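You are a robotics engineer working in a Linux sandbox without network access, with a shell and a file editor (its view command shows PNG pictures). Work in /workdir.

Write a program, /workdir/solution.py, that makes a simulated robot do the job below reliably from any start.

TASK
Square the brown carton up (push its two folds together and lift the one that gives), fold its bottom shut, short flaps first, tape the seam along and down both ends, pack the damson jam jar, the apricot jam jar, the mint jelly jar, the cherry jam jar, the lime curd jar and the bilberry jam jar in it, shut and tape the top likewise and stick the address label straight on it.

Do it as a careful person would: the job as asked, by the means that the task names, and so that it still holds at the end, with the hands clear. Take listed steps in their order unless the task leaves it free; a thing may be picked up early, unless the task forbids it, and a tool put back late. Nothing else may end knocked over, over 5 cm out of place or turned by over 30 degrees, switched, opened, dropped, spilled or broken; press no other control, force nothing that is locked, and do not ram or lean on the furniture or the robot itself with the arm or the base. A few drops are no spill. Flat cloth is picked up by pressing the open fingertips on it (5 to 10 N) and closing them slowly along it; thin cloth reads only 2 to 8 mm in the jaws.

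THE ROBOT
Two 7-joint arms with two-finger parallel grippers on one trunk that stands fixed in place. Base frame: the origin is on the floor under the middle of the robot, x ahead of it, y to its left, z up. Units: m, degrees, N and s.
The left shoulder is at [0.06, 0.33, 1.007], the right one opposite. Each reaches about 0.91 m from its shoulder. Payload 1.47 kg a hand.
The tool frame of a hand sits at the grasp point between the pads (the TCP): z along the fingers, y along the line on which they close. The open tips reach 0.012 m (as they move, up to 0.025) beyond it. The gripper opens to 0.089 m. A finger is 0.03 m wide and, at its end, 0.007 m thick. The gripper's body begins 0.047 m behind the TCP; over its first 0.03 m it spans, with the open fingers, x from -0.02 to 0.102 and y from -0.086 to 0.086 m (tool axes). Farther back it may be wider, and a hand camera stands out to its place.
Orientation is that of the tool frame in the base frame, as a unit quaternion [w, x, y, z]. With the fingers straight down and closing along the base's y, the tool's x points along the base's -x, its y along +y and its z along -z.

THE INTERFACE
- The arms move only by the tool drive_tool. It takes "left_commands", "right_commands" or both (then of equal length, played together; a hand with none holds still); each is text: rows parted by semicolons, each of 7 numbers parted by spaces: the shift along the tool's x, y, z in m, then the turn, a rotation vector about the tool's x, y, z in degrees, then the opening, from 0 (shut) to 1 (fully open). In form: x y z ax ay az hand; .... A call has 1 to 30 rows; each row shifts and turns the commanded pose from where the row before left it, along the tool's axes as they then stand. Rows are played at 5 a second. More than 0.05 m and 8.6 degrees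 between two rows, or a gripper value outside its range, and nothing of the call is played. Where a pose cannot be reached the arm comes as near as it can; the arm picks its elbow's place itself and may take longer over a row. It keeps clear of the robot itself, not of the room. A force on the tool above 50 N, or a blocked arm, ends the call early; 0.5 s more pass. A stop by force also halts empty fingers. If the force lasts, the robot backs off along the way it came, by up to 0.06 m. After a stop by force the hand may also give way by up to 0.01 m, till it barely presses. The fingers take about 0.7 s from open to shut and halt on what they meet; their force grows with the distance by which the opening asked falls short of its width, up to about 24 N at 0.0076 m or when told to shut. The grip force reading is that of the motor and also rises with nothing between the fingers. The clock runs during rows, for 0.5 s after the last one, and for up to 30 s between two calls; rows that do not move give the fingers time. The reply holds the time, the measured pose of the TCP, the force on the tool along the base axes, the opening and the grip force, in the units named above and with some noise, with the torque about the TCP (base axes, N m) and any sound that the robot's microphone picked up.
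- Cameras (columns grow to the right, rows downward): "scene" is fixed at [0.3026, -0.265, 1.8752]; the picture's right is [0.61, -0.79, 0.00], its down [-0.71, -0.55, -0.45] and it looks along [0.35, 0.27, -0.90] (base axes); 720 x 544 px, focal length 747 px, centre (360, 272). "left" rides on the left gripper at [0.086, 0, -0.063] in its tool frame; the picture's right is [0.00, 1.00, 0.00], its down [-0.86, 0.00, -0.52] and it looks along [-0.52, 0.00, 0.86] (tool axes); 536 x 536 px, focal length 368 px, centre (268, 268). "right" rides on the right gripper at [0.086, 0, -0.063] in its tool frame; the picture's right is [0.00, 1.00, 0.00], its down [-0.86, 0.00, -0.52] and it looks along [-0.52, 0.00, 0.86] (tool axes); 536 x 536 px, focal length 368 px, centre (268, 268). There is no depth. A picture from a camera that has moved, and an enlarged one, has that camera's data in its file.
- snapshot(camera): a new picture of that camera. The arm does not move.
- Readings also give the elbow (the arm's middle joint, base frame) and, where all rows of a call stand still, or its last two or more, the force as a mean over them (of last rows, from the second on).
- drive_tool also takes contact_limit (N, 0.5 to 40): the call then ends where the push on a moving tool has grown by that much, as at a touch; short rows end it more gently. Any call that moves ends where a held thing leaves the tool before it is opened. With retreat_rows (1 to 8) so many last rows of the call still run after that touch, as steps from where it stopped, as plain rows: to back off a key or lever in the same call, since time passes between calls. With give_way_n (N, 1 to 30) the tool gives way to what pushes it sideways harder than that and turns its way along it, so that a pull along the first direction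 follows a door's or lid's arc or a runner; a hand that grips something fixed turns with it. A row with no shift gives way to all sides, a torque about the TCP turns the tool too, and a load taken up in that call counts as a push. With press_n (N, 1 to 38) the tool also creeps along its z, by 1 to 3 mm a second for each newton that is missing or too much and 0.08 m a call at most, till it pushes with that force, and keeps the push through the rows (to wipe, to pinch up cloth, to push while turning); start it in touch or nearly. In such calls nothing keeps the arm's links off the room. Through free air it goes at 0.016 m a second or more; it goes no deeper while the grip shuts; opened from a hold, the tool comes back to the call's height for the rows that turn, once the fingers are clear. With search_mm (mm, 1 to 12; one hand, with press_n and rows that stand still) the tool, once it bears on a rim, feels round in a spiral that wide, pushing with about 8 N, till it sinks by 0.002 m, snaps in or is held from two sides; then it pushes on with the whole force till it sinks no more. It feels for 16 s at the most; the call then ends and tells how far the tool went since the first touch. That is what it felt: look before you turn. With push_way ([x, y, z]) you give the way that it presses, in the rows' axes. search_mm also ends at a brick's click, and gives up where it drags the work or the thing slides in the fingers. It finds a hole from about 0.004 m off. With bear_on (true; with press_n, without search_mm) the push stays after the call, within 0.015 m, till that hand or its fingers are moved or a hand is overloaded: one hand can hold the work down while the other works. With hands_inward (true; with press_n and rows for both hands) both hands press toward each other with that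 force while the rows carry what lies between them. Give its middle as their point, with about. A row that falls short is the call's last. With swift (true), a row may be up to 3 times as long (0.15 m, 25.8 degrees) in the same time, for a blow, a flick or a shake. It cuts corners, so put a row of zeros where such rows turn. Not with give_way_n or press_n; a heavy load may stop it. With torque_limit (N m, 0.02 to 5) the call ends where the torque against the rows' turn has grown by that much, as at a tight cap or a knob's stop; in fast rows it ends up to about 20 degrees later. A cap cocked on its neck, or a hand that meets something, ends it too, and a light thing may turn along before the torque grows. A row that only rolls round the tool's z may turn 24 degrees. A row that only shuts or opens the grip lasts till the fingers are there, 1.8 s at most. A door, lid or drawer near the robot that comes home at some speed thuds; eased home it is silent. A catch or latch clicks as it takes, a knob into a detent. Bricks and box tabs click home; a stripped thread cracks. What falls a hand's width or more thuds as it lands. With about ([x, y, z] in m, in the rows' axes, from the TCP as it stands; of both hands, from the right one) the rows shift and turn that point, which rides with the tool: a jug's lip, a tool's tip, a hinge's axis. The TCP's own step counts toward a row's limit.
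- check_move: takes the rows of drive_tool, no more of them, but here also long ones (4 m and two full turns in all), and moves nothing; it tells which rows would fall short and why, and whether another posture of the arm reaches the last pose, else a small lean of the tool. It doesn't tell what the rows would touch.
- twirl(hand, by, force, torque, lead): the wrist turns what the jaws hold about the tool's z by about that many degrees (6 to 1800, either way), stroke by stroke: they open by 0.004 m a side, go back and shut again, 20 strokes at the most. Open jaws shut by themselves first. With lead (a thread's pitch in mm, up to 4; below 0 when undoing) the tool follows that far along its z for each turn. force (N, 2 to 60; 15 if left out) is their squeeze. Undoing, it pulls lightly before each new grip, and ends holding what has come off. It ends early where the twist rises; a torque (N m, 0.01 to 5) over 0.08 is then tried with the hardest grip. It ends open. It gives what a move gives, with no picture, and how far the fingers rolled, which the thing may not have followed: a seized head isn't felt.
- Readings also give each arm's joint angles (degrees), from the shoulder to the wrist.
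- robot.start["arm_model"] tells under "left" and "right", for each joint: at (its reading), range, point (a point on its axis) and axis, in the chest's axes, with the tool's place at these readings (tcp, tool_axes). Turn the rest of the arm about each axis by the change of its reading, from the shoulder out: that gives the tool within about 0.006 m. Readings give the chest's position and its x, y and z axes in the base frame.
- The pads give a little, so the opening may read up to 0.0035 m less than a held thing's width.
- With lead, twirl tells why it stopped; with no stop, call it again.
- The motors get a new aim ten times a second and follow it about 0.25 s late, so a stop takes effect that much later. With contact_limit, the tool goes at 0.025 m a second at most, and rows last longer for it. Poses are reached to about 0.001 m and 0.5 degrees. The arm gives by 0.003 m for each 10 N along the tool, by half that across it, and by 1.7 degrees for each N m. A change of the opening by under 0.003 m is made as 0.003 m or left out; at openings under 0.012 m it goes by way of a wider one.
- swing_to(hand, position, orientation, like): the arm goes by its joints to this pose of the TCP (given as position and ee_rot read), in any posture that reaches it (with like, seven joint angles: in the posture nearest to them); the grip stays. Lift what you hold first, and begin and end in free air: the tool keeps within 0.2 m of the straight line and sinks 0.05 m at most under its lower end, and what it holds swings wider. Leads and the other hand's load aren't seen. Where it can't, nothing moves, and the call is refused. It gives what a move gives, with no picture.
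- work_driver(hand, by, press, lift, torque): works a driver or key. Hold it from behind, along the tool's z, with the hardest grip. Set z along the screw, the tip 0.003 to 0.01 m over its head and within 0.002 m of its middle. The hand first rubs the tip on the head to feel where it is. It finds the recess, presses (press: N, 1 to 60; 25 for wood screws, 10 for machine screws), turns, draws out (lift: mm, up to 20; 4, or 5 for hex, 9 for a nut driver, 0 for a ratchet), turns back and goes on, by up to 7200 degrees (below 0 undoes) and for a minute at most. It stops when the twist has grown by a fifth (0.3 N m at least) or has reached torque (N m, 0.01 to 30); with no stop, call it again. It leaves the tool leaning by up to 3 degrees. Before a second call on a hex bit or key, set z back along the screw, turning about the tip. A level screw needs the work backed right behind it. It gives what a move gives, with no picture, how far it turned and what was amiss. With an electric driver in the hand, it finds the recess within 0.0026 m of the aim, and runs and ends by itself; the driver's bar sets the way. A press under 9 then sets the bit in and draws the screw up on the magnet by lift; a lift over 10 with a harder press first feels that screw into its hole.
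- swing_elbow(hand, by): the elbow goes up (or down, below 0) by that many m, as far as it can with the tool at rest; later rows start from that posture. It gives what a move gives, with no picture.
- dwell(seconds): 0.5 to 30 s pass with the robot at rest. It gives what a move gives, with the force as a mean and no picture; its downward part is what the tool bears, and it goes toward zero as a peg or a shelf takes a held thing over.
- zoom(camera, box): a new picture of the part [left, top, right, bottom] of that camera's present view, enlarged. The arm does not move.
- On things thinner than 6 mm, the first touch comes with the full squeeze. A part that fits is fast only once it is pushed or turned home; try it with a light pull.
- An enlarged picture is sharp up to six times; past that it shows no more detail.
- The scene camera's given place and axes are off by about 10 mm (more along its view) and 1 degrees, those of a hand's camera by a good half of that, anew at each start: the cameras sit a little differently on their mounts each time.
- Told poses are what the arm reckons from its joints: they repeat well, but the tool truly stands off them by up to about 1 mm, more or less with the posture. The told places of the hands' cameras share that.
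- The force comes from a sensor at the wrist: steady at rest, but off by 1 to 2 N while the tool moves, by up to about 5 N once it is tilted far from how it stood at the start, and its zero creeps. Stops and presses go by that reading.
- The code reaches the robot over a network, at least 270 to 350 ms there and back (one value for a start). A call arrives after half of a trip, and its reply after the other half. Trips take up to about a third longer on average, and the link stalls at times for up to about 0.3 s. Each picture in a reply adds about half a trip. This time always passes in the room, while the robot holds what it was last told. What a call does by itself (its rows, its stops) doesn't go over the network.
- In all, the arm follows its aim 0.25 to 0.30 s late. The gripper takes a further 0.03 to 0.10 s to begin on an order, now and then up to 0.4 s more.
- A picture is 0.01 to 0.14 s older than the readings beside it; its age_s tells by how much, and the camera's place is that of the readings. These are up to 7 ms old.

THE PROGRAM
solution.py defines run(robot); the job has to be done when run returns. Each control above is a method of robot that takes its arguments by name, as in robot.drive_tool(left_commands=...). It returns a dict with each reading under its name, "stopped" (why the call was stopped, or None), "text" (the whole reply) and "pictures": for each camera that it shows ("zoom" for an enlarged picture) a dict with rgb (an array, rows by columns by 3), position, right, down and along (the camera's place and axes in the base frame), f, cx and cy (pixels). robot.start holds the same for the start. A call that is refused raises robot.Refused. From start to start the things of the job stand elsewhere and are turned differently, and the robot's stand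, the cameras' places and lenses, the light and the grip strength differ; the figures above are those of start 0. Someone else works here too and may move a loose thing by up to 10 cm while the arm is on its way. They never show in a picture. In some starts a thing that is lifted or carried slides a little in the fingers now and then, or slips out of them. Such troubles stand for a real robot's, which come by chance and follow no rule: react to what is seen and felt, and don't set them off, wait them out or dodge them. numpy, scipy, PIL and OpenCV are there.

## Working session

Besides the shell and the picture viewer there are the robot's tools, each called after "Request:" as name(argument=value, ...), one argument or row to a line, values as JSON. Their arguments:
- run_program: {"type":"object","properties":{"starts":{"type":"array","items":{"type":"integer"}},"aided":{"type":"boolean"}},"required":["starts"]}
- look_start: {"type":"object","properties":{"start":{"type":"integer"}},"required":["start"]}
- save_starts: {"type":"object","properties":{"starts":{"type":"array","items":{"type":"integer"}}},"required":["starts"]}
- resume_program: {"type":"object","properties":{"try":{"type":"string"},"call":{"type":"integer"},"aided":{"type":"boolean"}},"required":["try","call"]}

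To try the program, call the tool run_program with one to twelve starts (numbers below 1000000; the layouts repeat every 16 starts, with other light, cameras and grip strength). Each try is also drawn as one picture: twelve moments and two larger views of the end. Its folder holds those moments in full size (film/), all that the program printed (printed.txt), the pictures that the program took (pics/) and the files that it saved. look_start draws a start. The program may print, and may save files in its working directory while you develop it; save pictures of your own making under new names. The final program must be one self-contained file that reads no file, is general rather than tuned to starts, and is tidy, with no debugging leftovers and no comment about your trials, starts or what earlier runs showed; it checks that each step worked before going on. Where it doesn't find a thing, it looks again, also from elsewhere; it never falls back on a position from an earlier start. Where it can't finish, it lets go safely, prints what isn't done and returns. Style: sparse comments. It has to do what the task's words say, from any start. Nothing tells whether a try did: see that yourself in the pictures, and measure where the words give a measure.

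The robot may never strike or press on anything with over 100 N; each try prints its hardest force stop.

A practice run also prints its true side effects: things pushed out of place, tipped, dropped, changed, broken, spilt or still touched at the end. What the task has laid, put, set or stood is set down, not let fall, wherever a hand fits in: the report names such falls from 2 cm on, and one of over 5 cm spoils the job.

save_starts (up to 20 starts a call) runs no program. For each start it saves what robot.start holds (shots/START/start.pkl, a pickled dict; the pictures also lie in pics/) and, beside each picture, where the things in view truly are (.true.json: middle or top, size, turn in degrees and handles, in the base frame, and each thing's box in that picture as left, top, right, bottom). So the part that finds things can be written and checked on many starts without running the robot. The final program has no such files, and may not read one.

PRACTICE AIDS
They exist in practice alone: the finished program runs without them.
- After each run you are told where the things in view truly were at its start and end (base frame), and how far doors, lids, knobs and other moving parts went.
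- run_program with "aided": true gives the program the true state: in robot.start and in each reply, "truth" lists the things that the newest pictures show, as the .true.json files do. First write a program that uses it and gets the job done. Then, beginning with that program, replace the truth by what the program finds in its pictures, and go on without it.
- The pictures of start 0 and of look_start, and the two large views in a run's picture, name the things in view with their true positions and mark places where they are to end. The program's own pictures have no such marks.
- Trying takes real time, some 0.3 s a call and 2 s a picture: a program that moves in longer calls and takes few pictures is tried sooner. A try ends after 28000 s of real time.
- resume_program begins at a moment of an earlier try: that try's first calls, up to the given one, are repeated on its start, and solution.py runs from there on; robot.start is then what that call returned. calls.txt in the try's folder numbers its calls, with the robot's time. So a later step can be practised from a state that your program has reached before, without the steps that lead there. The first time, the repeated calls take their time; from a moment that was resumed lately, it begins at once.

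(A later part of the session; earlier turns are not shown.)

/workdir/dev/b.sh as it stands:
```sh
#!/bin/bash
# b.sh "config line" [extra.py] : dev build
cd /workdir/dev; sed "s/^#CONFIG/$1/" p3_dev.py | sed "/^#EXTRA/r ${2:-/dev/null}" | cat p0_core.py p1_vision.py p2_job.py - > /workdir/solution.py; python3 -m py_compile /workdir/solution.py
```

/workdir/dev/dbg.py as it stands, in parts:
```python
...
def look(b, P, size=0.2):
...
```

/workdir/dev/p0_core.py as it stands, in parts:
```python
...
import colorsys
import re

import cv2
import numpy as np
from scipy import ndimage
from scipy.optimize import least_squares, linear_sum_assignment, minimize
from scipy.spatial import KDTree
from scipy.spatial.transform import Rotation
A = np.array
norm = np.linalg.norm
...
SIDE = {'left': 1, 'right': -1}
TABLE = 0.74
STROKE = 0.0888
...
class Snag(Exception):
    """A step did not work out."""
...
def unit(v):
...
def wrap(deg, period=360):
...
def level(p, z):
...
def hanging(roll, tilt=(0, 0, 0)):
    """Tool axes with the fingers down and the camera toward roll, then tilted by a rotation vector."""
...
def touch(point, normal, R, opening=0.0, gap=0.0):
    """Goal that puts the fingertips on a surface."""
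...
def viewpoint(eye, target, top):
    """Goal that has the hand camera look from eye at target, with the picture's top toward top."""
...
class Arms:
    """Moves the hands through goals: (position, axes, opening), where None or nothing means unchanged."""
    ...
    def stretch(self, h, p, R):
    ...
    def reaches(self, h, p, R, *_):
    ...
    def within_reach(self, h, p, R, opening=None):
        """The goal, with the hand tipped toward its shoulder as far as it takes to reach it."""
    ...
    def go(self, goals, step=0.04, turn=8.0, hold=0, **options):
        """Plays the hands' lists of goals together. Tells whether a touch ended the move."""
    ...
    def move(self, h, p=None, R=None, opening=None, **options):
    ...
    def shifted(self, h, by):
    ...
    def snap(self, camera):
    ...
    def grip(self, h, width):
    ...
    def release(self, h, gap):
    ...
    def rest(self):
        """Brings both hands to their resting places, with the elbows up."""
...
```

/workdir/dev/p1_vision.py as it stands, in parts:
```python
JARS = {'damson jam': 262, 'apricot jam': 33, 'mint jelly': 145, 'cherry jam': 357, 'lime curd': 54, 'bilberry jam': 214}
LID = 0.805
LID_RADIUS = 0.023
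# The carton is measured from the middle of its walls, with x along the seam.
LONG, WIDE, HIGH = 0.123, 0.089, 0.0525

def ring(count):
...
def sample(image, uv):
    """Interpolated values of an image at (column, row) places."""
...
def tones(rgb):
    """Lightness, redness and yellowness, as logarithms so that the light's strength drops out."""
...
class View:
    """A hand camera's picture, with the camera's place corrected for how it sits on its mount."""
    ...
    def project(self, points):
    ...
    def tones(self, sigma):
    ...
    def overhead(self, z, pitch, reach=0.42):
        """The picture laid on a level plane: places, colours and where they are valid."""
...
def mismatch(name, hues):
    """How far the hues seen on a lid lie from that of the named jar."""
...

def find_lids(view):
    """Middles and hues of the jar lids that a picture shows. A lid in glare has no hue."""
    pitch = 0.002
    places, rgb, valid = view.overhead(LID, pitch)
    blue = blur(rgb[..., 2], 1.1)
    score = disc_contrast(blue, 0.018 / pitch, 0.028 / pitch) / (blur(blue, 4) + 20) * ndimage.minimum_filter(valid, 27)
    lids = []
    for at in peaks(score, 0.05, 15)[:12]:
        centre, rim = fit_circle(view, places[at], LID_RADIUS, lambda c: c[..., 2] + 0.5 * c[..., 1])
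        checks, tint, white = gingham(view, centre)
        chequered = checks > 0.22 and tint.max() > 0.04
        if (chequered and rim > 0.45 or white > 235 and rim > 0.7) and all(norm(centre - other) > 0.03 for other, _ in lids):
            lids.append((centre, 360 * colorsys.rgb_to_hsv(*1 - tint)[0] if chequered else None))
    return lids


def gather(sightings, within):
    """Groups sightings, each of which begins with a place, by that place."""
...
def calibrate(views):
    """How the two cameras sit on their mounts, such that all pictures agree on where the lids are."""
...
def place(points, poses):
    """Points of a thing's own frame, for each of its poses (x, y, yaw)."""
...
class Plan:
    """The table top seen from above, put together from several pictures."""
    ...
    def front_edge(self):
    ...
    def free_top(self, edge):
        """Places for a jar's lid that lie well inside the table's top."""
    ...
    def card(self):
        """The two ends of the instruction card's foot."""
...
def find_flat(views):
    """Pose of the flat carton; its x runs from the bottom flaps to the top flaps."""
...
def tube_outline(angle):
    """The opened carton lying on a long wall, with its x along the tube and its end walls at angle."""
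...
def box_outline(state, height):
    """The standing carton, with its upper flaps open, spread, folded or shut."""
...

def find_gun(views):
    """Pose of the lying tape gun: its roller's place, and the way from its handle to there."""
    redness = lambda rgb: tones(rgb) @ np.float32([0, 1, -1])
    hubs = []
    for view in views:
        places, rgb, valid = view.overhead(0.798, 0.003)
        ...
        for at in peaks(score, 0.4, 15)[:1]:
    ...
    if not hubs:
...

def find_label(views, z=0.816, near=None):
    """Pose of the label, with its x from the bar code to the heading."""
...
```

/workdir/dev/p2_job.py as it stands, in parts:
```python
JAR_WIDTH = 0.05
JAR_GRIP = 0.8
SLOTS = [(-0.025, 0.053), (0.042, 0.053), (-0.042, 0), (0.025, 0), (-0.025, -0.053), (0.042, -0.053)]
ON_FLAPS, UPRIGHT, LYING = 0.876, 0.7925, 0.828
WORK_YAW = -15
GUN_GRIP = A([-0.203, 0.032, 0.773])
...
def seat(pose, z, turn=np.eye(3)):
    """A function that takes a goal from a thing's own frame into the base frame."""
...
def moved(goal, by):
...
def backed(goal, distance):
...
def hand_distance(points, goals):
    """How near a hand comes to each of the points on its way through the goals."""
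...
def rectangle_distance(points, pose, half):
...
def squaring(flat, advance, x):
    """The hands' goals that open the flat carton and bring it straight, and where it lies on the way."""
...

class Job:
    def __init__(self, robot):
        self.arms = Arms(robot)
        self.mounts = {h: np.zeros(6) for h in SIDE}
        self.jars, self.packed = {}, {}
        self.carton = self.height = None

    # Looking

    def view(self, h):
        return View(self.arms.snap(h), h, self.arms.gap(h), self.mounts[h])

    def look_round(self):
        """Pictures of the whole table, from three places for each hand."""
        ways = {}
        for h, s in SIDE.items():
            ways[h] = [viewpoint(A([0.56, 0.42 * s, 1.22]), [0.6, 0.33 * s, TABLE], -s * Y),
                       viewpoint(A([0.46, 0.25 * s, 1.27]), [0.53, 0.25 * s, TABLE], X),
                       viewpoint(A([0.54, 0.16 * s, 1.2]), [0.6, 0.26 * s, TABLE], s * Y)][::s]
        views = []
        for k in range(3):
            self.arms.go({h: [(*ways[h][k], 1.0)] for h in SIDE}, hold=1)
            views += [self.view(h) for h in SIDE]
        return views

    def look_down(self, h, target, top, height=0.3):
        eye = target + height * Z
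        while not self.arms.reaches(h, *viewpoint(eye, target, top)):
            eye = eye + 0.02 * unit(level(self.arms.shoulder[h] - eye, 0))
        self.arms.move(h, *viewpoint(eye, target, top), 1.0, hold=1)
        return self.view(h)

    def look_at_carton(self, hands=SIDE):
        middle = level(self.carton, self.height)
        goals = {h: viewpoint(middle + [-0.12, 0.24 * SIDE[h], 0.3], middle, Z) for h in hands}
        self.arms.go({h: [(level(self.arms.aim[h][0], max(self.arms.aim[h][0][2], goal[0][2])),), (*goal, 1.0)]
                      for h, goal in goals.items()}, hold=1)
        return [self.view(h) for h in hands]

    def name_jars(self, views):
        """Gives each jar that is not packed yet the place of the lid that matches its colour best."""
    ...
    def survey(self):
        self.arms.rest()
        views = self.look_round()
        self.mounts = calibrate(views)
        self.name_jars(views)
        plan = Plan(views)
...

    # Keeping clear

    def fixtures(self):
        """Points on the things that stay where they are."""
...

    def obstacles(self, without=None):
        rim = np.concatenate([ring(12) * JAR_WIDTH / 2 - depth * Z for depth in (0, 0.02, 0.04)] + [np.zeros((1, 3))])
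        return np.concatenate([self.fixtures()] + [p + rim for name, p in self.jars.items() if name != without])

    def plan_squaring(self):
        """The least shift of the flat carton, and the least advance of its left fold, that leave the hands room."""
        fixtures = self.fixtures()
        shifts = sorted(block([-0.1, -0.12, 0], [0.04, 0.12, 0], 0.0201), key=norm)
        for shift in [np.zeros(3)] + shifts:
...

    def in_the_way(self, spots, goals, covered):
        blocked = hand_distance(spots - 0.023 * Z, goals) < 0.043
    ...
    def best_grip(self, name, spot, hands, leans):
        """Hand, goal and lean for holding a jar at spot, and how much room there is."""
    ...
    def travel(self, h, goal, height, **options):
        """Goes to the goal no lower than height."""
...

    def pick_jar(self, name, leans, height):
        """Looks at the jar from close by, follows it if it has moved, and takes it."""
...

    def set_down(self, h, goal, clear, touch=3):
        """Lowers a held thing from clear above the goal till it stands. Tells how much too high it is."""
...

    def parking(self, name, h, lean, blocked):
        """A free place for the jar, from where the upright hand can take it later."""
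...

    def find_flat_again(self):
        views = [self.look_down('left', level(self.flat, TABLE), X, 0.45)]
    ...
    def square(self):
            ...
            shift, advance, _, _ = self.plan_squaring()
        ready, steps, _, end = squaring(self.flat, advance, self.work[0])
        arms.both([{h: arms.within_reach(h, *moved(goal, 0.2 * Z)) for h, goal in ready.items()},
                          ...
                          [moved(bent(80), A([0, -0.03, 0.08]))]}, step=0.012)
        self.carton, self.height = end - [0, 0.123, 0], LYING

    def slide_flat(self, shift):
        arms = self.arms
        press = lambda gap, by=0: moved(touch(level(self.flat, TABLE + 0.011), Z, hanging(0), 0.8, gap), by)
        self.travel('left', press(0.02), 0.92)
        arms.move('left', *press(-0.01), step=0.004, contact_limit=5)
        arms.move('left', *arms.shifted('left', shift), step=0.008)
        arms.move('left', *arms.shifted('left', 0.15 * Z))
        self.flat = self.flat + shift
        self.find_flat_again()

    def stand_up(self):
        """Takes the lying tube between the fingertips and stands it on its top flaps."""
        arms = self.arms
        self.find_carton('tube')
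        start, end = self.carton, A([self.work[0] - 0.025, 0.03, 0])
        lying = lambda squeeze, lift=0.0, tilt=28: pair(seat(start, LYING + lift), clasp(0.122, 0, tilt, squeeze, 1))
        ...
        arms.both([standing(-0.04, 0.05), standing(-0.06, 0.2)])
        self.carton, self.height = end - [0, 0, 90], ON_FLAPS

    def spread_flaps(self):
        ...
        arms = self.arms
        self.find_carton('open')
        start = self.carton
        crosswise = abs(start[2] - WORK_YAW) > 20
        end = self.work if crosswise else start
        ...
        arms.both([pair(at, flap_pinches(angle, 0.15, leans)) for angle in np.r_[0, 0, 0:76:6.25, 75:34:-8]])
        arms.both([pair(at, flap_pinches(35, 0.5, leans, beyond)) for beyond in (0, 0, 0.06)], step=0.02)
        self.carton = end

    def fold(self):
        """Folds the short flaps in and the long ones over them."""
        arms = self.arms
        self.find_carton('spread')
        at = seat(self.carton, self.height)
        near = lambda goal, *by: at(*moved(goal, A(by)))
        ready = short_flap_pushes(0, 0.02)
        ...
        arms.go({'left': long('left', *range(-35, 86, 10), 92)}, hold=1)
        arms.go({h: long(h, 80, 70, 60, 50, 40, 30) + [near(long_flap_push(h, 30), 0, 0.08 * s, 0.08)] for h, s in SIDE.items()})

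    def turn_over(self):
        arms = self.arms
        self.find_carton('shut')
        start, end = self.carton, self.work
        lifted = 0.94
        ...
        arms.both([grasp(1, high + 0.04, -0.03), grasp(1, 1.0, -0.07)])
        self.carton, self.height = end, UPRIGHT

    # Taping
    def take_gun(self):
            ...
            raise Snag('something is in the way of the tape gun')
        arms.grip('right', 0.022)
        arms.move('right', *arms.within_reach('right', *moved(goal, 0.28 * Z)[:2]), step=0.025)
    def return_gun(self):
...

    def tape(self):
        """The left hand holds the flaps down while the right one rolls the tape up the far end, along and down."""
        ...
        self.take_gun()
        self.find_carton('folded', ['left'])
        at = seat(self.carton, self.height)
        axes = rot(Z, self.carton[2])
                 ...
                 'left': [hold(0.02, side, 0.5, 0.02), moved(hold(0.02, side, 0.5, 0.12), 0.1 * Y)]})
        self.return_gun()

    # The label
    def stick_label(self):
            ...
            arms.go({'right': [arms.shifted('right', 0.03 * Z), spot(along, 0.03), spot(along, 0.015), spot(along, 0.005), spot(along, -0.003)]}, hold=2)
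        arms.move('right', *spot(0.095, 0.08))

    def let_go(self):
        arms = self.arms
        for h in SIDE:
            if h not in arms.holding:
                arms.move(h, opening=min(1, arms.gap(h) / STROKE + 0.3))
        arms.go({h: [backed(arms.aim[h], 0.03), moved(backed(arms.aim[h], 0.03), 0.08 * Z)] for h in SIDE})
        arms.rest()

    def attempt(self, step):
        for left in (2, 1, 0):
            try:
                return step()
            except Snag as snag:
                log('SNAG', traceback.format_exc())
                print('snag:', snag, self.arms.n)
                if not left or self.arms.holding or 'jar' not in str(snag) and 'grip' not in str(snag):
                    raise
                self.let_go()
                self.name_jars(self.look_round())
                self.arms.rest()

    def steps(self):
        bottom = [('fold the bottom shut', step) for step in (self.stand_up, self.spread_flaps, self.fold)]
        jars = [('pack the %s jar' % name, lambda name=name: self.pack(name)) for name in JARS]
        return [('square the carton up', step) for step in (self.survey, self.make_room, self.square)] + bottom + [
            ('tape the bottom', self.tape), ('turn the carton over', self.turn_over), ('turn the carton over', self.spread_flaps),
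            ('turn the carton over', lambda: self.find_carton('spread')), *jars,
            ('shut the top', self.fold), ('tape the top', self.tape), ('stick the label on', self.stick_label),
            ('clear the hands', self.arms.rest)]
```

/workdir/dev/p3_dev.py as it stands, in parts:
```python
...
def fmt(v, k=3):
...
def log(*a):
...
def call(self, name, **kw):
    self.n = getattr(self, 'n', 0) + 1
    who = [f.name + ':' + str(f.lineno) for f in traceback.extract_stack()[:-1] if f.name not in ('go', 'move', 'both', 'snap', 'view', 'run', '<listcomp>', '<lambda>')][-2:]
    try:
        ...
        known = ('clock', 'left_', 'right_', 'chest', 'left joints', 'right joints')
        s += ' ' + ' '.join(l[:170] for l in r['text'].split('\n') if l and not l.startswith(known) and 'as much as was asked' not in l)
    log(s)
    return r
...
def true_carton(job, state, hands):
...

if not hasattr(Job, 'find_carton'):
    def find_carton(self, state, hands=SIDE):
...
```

```bash
cd /workdir/dev; cp p2_job.py p2_job.v1; python3 - <<'E'
s=open('p1_vision.py').read()
s=s.replace("def find_lids(view):","def find_lids(view, z=LID):").replace("view.overhead(LID, pitch)","view.overhead(z, pitch)")
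s=s.replace("def find_gun(views):",'''def find_tube(views, near):
    """Pose of the lying carton, how well it shows, and the angle of its walls."""
    pose, _ = tube_outline(80).fit(views, near, 0.12, 15)
    return max(((*tube_outline(angle).fit(views, pose, 0.025, 4), angle) for angle in range(60, 100, 4)), key=lambda f: f[1])


def taped_share(views, pose, top):
    """The share of the seam that is more orange than the flaps beside it."""
    line = lambda v: place([[u, v, top] for u in np.linspace(-0.11, 0.11, 23)], pose)
    taped = False
    for view in views:
        orange = [sample(view.tones(1), view.project(line(v))) @ [0, 1, 1] for v in (-0.008, 0.008, -0.05, 0.05)]
        taped |= np.minimum(*orange[:2]) - np.maximum(*orange[2:]) > 0.12
    return taped.mean()


def find_gun(views):''')
open('p1_vision.py','w').write(s)

s=open('p2_job.py').read()
def swap(start, end, new):
    global s
    a = s.index(start); b = s.index(end, a) if end else len(s)
    s = s[:a] + new + s[b:]
swap("SLOTS = ", "ON_FLAPS, ", "SLOTS = [(u, v) for u in (-0.042, 0.042) for v in (-0.056, 0, 0.056)]\nPACKED_LID = LID + 0.008\n")
swap("class Job:", "    # Keeping clear", '''class Job:
    def __init__(self, robot):
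        self.arms = Arms(robot)
        self.mounts = {h: np.zeros(6) for h in SIDE}
        self.jars, self.packed, self.taken = {}, {}, {}
        self.work = self.gun = self.label = self.carton = self.height = None
        self.state = 'flat'
        self.retries = 0

    # Looking

    def view(self, h):
        return View(self.arms.snap(h), h, self.arms.gap(h), self.mounts[h])

    def aside(self, h):
        """Shifts the cameras' places for a second look."""
        return A([(0, 0, 0), (0.03, 0.04 * SIDE[h], 0), (-0.04, -0.02 * SIDE[h], 0.02)][self.retries % 3])

    def look_round(self):
        """Pictures of the whole table, from three places for each hand."""
        self.arms.rest()
        ways = {}
        for h, s in SIDE.items():
            ways[h] = [viewpoint(self.aside(h) + [0.56, 0.42 * s, 1.22], [0.6, 0.33 * s, TABLE], -s * Y),
                       viewpoint(self.aside(h) + [0.46, 0.25 * s, 1.27], [0.53, 0.25 * s, TABLE], X),
                       viewpoint(self.aside(h) + [0.54, 0.16 * s, 1.2], [0.6, 0.26 * s, TABLE], s * Y)][::s]
        views = []
        for k in range(3):
            self.arms.go({h: [(*ways[h][k], 1.0)] for h in SIDE}, hold=1)
            views += [self.view(h) for h in SIDE]
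        self.arms.rest()
        return views

    def look_down(self, h, target, top, height=0.3):
        eye = target + height * Z + self.aside(h)
        while not self.arms.reaches(h, *viewpoint(eye, target, top)):
            eye = eye + 0.02 * unit(level(self.arms.shoulder[h] - eye, 0))
        self.arms.move(h, *viewpoint(eye, target, top), 1.0, hold=1)
        return self.view(h)

    def look_at_carton(self):
        middle = level(self.carton, self.height)
        goals = {h: viewpoint(middle + [-0.12, 0.24 * s, 0.3] + self.aside(h), middle, Z) for h, s in SIDE.items()}
        self.arms.go({h: [(level(self.arms.aim[h][0], max(self.arms.aim[h][0][2], goal[0][2])),), (*goal, 1.0)]
                      for h, goal in goals.items()}, hold=1)
        return [self.view(h) for h in SIDE]

    def find_carton(self, state, before=None):
        """Finds the carton, and checks that it has gone from the state before to this one."""
        for _ in range(3):
            views = self.look_at_carton()
            if state == 'tube':
                pose, fit, angle = find_tube(views, self.carton)
                changed = angle > 66
            else:
                outline = box_outline(state, self.height)
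                pose, fit = max((outline.fit(views, self.carton, *span) for span in ((0.02, 6), (0.12, 20))), key=lambda f: f[1])
                changed = before is None or fit > box_outline(before, self.height).fit(views, pose, 0.004, 1)[1]
            shift, self.carton = norm((pose - self.carton)[:2]), pose
            if shift < 0.04:
                break
        if fit < 0.38:
            raise Snag('the carton is not to be seen')
        if not changed:
            raise Snag('the carton has sprung back')
        self.state = state
        return views

    def name_jars(self, views):
        """Gives each jar that is not packed yet the place of the lid that matches its colour best."""
        groups = gather([lid for view in views for lid in find_lids(view)], 0.02)
        groups = [g for g in groups if all(norm(g[0][0] - p) > 0.03 for p in self.packed.values())]
        names = [name for name in JARS if name not in self.packed]
        if len(groups) < len(names):
            raise Snag('not all jars are to be seen')
        costs = A([[mismatch(name, [hue for _, hue in g]) + 10 / len(g) for g in groups] for name in names]).reshape(len(names), len(groups))
        self.jars = {names[i]: np.median([c for c, _ in groups[k]], 0) for i, k in zip(*linear_sum_assignment(costs))}

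    def follow_jars(self, view):
        """Notes where the jars in a picture stand now. Tells their names."""
        lids = [lid for lid in find_lids(view) if all(norm(lid[0] - p) > 0.03 for p in self.packed.values())]
        names = list(self.jars)
        costs = A([[mismatch(name, [hue]) + 300 * norm(c - self.jars[name]) for c, hue in lids] for name in names])
        seen = {names[i]: lids[k][0] for i, k in zip(*linear_sum_assignment(np.minimum(costs, 50))) if costs[i, k] < 50}
        self.jars.update(seen)
        return list(seen)

    def survey(self):
        """Finds all the things on the table; the first time, it also calibrates the cameras and chooses where to work."""
        views = self.look_round()
        if self.work is None:
            self.mounts = calibrate(views)
        self.name_jars(views)
        gun, (label, whiteness) = find_gun(views), find_label(views)
        self.gun = self.gun if gun is None else gun
        self.label = label if whiteness > 0.9 else self.label
        if self.gun is None or self.label is None:
            raise Snag('the tape gun or the label is not to be seen')
        if self.state == 'flat':
            self.flat, fit = find_flat(views)
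            if fit < 0.18:
                raise Snag('the flat carton is not to be seen')
        else:
            self.find_carton(self.state)
        if self.work is None:
            plan = Plan(views)
            edge = plan.front_edge()
            self.card, self.spots = plan.card(), plan.free_top(edge)
            self.work = A([np.clip(edge + 0.135, 0.555, 0.6), 0.01, WORK_YAW])

''')
swap("    def obstacles(", "    def plan_squaring", '''    def obstacles(self, without=None):
        rim = np.concatenate([ring(12) * JAR_WIDTH / 2 - depth * Z for depth in (0, 0.02, 0.04)] + [np.zeros((1, 3))])
        clouds = [self.fixtures()] + [p + rim for name, p in self.jars.items() if name != without]
        if self.state == 'spread':
            clouds.append(place(box_outline('spread', self.height).pieces.reshape(-1, 3), self.carton))
        return np.concatenate(clouds)

''')
swap("    def in_the_way(", "    # Jars", '''    def in_the_way(self, spots, goals=(), covered=(), margin=0.0):
        rooms = [hand_distance(spots - 0.023 * Z, goals) - 0.043, rectangle_distance(spots, self.work, (0.5, 0.17)) - 0.06,
                 norm((spots - place([GUN_GRIP], self.gun))[:, :2], axis=1) - 0.1]
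        return np.min(rooms + [rectangle_distance(spots, pose, half) - 0.035 for pose, half in covered], 0) < margin

''')
swap("    def pick_jar(", "    def set_down(", '''    def pick_jar(self, name, leans):
        """Looks at the jar from close by, follows it if it has moved, and lifts it."""
        arms = self.arms
        for _ in range(4):
            spot = self.jars[name]
            h, goal, lean, room = self.best_grip(name, spot, SIDE, leans)
            if room < 0.002:
                raise Snag('there is no way to grip the %s jar' % name)
            for other, s in SIDE.items():
                if other != h and (s * arms.aim[other][0][1] < 0.25 or arms.aim[other][0][2] < 0.88):
                    self.travel(other, (A([0.42, 0.33 * s, 1.05]), hanging(0)), 1.0)
            self.travel(h, backed(goal, 0.11), self.headroom(), hold=1)
            if name not in self.follow_jars(self.view(h)):
                raise Snag('the %s jar is not where it was' % name)
            if norm(self.jars[name] - spot) < 0.008:
                break
        else:
            raise Snag('the %s jar does not stay put' % name)
        goal = moved(goal, self.jars[name] - spot)
        arms.move(h, *backed(goal, 0.055))
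        if arms.move(h, *goal, contact_limit=6):
            raise Snag('something is in the way of the %s jar' % name)
        self.lift(h, goal, JAR_WIDTH)
        return h, lean

    def lift(self, h, goal, width):
        self.arms.grip(h, width)
        self.taken[h] = goal[:2]
        self.arms.move(h, goal[0] + 0.07 * Z, step=0.012, hold=1)

    def headroom(self):
        return 0.92 if self.state == 'flat' else 1.0

''')
swap("    def parking(", "    # The carton\n", '''    def put(self, h, goal, height):
        """Carries the held thing to the goal, sets it down and leaves it."""
        arms = self.arms
        self.travel(h, moved(goal, 0.09 * Z)[:2], height)
        self.set_down(h, goal, 0.03)
        arms.release(h, arms.holding[h] + 0.024)
        arms.move(h, *backed(goal, 0.1)[:2])

    def park(self, name, blocked):
        """Moves the jar to a free place, from where the upright hand can take it later."""
        h, lean = self.pick_jar(name, LEANS)
        spots = self.spots[~blocked]
        spots = spots[[self.arms.reaches(h, level(p, 0.93), hanging(0)) for p in spots]]
        room = KDTree(self.obstacles(name)[:, :2]).query(spots[:, :2])[0]
        merit = np.minimum(room, 0.075) - 0.08 * norm(spots - self.jars[name], axis=1)
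        for k in np.argsort(-merit)[:60]:
            _, goal, _, gap = self.best_grip(name, spots[k], [h], [lean])
            if room[k] > 0.036 and gap > 0.008:
                self.put(h, goal, self.headroom() - 0.035)
                self.jars[name] = level(goal[0], LID)
                return
        raise Snag('there is no free place for the %s jar' % name)

    def awkward(self, name):
        return self.best_grip(name, self.jars[name], SIDE, [0])[3] < 0.005

    def make_room(self):
        """Moves jars that stand in the way or out of easy reach to the sides, and the flat carton clear of the rest."""
        seen = True
        for _ in range(20):
            shift, _, goals, covered = self.plan_squaring()
            covered += [(self.flat, (0.137, 0.205))] * bool(shift.any())
            blocking = self.in_the_way(A(list(self.jars.values())), goals, covered)
            names = [name for name, blocks in zip(self.jars, blocking) if blocks or self.awkward(name)]
            if names:
                ease = lambda name: min(self.best_grip(name, self.jars[name], SIDE, LEANS)[3], 0.012) + 0.01 * abs(self.jars[name][1])
                self.park(max(names, key=ease), self.in_the_way(self.spots, goals, covered, 0.008))
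                seen = False
            elif not seen:
                self.survey()
                seen = True
            elif shift.any():
                self.slide_flat(shift)
                self.survey()
            else:
                return
        raise Snag('there is no room to open the carton')

    def slot(self, name, h):
        """The place in the carton for this jar that leaves the others within reach of their hands."""
        at = seat(self.carton, JAR_GRIP + 0.007)
        slots = [at(A([u, v, 0]), hanging(-90 if v > 0 else 90))[:2] for u, v in SLOTS]
        slots = [s for s in slots if all(norm((s[0] - p)[:2]) > 0.03 for p in self.packed.values())]
        hands = {other: 'left' if p[1] > 0 else 'right' for other, p in self.jars.items()} | {name: h}
        if len(slots) < len(hands):
            raise Snag('there is no room in the carton')
        costs = [[norm(self.arms.stretch(hand, *s)) ** 8 for s in slots] for hand in hands.values()]
        goal = slots[linear_sum_assignment(costs)[1][list(hands).index(name)]]
        for p in self.packed.values():
            apart = level(goal[0] - p, 0)
            goal = moved(goal, unit(apart) * np.clip(0.055 - norm(apart), 0, 0.005))
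        return goal

    def pack(self, name):
        arms = self.arms
        if name in self.packed:
            return
        if self.awkward(name):
            self.park(name, self.in_the_way(self.spots))
        h, _ = self.pick_jar(name, [0])
        goal = self.slot(name, h)
        above = arms.within_reach(h, *moved(goal, 0.19 * Z))
        arms.go({h: [arms.within_reach(h, level(arms.aim[h][0], 1.0), arms.aim[h][1]), above]})
        if self.set_down(h, goal, 0.085, 4) > 0.015:
            raise Snag('the %s jar does not go down into the carton' % name)
        arms.release(h, 0.058)
        arms.go({h: [moved(goal, 0.085 * Z), moved(goal, 0.13 * Z), (*above[:2], 1.0)]}, hold=1)
        self.packed[name] = level(goal[0], PACKED_LID)
        del self.jars[name]
        self.follow_packed([self.view(h)])
        arms.move(h, A([0.48, 0.3 * SIDE[h], 1.02]))

    def follow_packed(self, views):
        """Notes where the jars stand in the carton. Tells which of them are not to be seen."""
        lids = [c for view in views for c, _ in find_lids(view, PACKED_LID)]
        missing = []
        for name, p in self.packed.items():
            near = [c for c in lids if norm(c - p) < 0.025]
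            if near:
                self.packed[name] = np.median(near, 0)
            else:
                missing.append(name)
        return missing

    def check_packing(self):
        self.arms.rest()
        above = self.look_down('left', level(self.carton, PACKED_LID), X, 0.34)
        missing = self.follow_packed([above] + self.find_carton('spread'))
        missing += [name for name, p in self.packed.items() if rectangle_distance(p, self.carton, (LONG, WIDE)) > 0]
        if missing:
            raise Snag('the %s jar does not stand in the carton' % missing[0])

''')
s=s.replace("JAR_GRIP = 0.8\n","JAR_GRIP = 0.8\nLEANS = (0, 15, 30, 45)\n")
swap("    def find_flat_again(", "        ready, steps, _, end = squaring(self.flat, advance", '''    def slide_flat(self, shift):
        arms = self.arms
        press = lambda gap: touch(level(self.flat, TABLE + 0.008), Z, hanging(0), 0.8, gap)
        self.travel('left', press(0.025), 0.92)
        arms.move('left', *press(-0.002), step=0.005, hold=1)
        arms.move('left', *arms.shifted('left', shift), step=0.008, hold=1)
        arms.move('left', *arms.shifted('left', 0.15 * Z))

    def square(self):
        arms = self.arms
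        self.make_room()
        advance = self.plan_squaring()[1]
''')
swap("        self.carton, self.height = end - [0, 0.123, 0], LYING", "    def stand_up(", '''        self.carton, self.height, self.state = end - [0, 0.115, 0], LYING, 'tube'
        self.find_carton('tube')

''')
s=s.replace("        self.find_carton('tube')\n        start, end","        start, end")
s=s.replace("self.carton, self.height = end - [0, 0, 90], ON_FLAPS\n","self.carton, self.height, self.state = end - [0, 0, 90], ON_FLAPS, 'open'\n        self.find_carton('open')\n")
s=s.replace("        self.find_carton('open')\n        start = self.carton\n","        start = self.carton\n")
s=s.replace("""for beyond in (0, 0, 0.06)], step=0.02)
        self.carton = end
""","""for beyond in (0, 0, 0.06)], step=0.02)
        self.carton = end
        self.find_carton('spread', 'open')
""")
s=s.replace("        self.find_carton('spread')\n        at = seat(self.carton, self.height)\n        near","        at = seat(self.carton, self.height)\n        near")
s=s.replace("0, 0.08 * s, 0.08)] for h, s in SIDE.items()})\n","0, 0.08 * s, 0.08)] for h, s in SIDE.items()})\n        self.find_carton('folded', 'spread')\n")
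s=s.replace("        self.find_carton('shut')\n        start, end = self.carton, self.work","        start, end = self.carton, self.work")
s=s.replace("self.carton, self.height = end, UPRIGHT\n","self.carton, self.height, self.state = end, UPRIGHT, 'open'\n        self.find_carton('open')\n")
swap("        arms.grip('right', 0.022)", "    def tape(self)", '''        self.lift('right', goal, 0.022)
        arms.move('right', *arms.within_reach('right', *moved(goal, 0.28 * Z)[:2]), step=0.025)

''')
s=s.replace("        self.find_carton('folded', ['left'])\n","")
s=s.replace("        self.return_gun()\n","""        self.put('right', self.taken['right'], 1.05)
        arms.rest()
        if taped_share(self.find_carton('shut'), self.carton, self.height + HIGH) < 0.9:
            raise Snag('the tape does not cover the seam')
""")
s=s.replace("        arms.rest()\n        self.find_carton('shut')\n        arms.move('right', A([0.45, -0.25, 1.05]), hanging(0))\n","        arms.rest()\n")
swap("        arms.move('right', *spot(0.095, 0.08))", None, '''        arms.move('right', *spot(0.095, 0.08))
        arms.rest()
        middle = top(far - 0.057 * X, np.eye(3))[0]
        seen, whiteness = find_label([self.look_down('left', middle, X)], middle[2], middle)
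        if whiteness < 0.9 or abs(wrap(seen[2] - self.carton[2], 180)) > 8:
            raise Snag('the label does not lie straight on the carton')

    # The whole job

    def let_go(self):
        """Puts back what the hands hold and takes them out of the way."""
        arms = self.arms
        idle = [h for h in SIDE if h not in arms.holding]
        if idle:
            arms.go({h: [(None, None, min(1, arms.gap(h) / STROKE + 0.15))] for h in idle}, hold=3)
            arms.go({h: [backed(arms.aim[h], 0.04), arms.within_reach(h, *moved(backed(arms.aim[h], 0.04), 0.08 * Z))] for h in idle}, step=0.02)
        for h in list(arms.holding):
            self.put(h, self.taken[h], 1.05)
        arms.rest()

    def attempt(self, step):
        """Does a step. After a snag it lets go, looks at everything afresh and tries again."""
        for self.retries in range(5):
            try:
                if self.retries and step != self.survey:
                    self.survey()
                return step()
            except Snag as snag:
                trouble = snag
                self.let_go()
        raise trouble

    def steps(self):
        jobs = {'square the carton up': [self.survey, self.square],
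                'fold the bottom shut': [self.stand_up, self.spread_flaps, self.fold],
                'tape the bottom': [self.tape],
                'turn the carton over': [self.turn_over, self.spread_flaps],
                **{'pack the %s jar' % name: [partial(self.pack, name)] for name in JARS},
                'shut the top': [self.check_packing, self.fold],
                'tape the top': [self.tape],
                'stick the label on': [self.stick_label, self.arms.rest]}
        return [(name, step) for name, steps in jobs.items() for step in steps]
''')
open('p2_job.py','w').write(s)
s=open('p0_core.py').read()
s=s.replace("import re\n","import re\nfrom functools import partial\n").replace(", minimize\n","\n")
open('p0_core.py','w').write(s)

s=open('p3_dev.py').read()
swap("if not hasattr(Job, 'find_carton'):", "#EXTRA", '''_find = Job.find_carton
def find_carton(self, state, before=None):
    expected = self.carton.copy()
    try:
        return _find(self, state, before)
    finally:
        try: true = true_carton(self, state, SIDE)
        except Exception: true = self.carton
        log('CARTON', state, self.arms.n, 2, 'height', self.height, 'expected', fmt(expected), 'true', fmt(true), 'err', fmt((self.carton - true) * [1000, 1000, 1], 1))
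Job.find_carton = find_carton
_init = Snag.__init__
def snag_init(self, *a):
    _init(self, *a); f = traceback.extract_stack()[-2]
    log('SNAG', a, f.name, f.lineno); print('snag', CALLS[0], *a)
Snag.__init__ = snag_init
CALLS = [0]
def logged(name):
    f = globals()[name]
    def g(*a, **k):
        r = f(*a, **k); log('VISION', name, np.array2string(np.hstack(r), precision=3) if r is not None and not isinstance(r, float) and (not isinstance(r, tuple) or r[0] is not None) else r); return r
    globals()[name] = g
for _n in ('find_tube', 'taped_share', 'find_label', 'find_flat', 'find_gun'): logged(_n)


''')
s=s.replace("    self.n = getattr(self, 'n', 0) + 1\n","    self.n = CALLS[0] = getattr(self, 'n', 0) + 1\n")
s=s.replace("s += ' ' + ' '.join(l[:170] for l in r['text'].split('\\n') if l and not l.startswith(known) and 'as much as was asked' not in l)","s += ' ' + ' '.join('TOUCH' if 'as much as was asked' in l else l[:170] for l in r['text'].split('\\n') if l and not l.startswith(known))")
open('p3_dev.py','w').write(s)
E
./b.sh "LAST=99"; python3 -m pyflakes ../solution.py 2>/dev/null | head; python3 -V; sed -n '/^def true_carton/,/^#EXTRA/p' p3_dev.py | head -12
```

```text
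Python 3.13.15
def true_carton(job, state, hands):
    T = job.arms.truth
    t = T['brown carton inside']
    if state == 'tube':
        yaw = wrap(t['yaw'] + 90)
        return np.r_[place([[0.045, 0, 0]], [*t['top'][:2], yaw])[0, :2], yaw]
    return np.r_[t['top'][:2], job.carton[2] + wrap(t['yaw'] - job.carton[2], 180)]


_find = Job.find_carton
def find_carton(self, state, before=None):
    expected = self.carton.copy()
```

```bash
cd /workdir; ls; ls dev; wc -l dev/*.py
```

```text
__pycache__
dev
pics
runs
shots
solution.py
start0
tmp
b.sh
cdata.py
dbg.py
e1.py
e2.py
fake.py
kin.py
last.sh
layouts.py
lg.sh
lib0.py
lib1.py
mk.sh
off.py
p0_core.py
p1_vision.py
p2_job.py
p2_job.v1
p3_dev.py
sheet.py
t1.py
t2.py
t3.py
t4.py
t5.py
t6.py
t7.py
top.py
vis.py
x1.py
    21 dev/cdata.py
    62 dev/dbg.py
    19 dev/e1.py
     4 dev/e2.py
    51 dev/fake.py
    14 dev/kin.py
    28 dev/layouts.py
   180 dev/lib0.py
    55 dev/lib1.py
    24 dev/off.py
   258 dev/p0_core.py
   396 dev/p1_vision.py
   729 dev/p2_job.py
   116 dev/p3_dev.py
    14 dev/sheet.py
    26 dev/t1.py
    14 dev/t2.py
    15 dev/t3.py
    18 dev/t4.py
    20 dev/t5.py
    14 dev/t6.py
    13 dev/t7.py
    16 dev/top.py
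    28 dev/vis.py
    16 dev/x1.py
  2151 total
```

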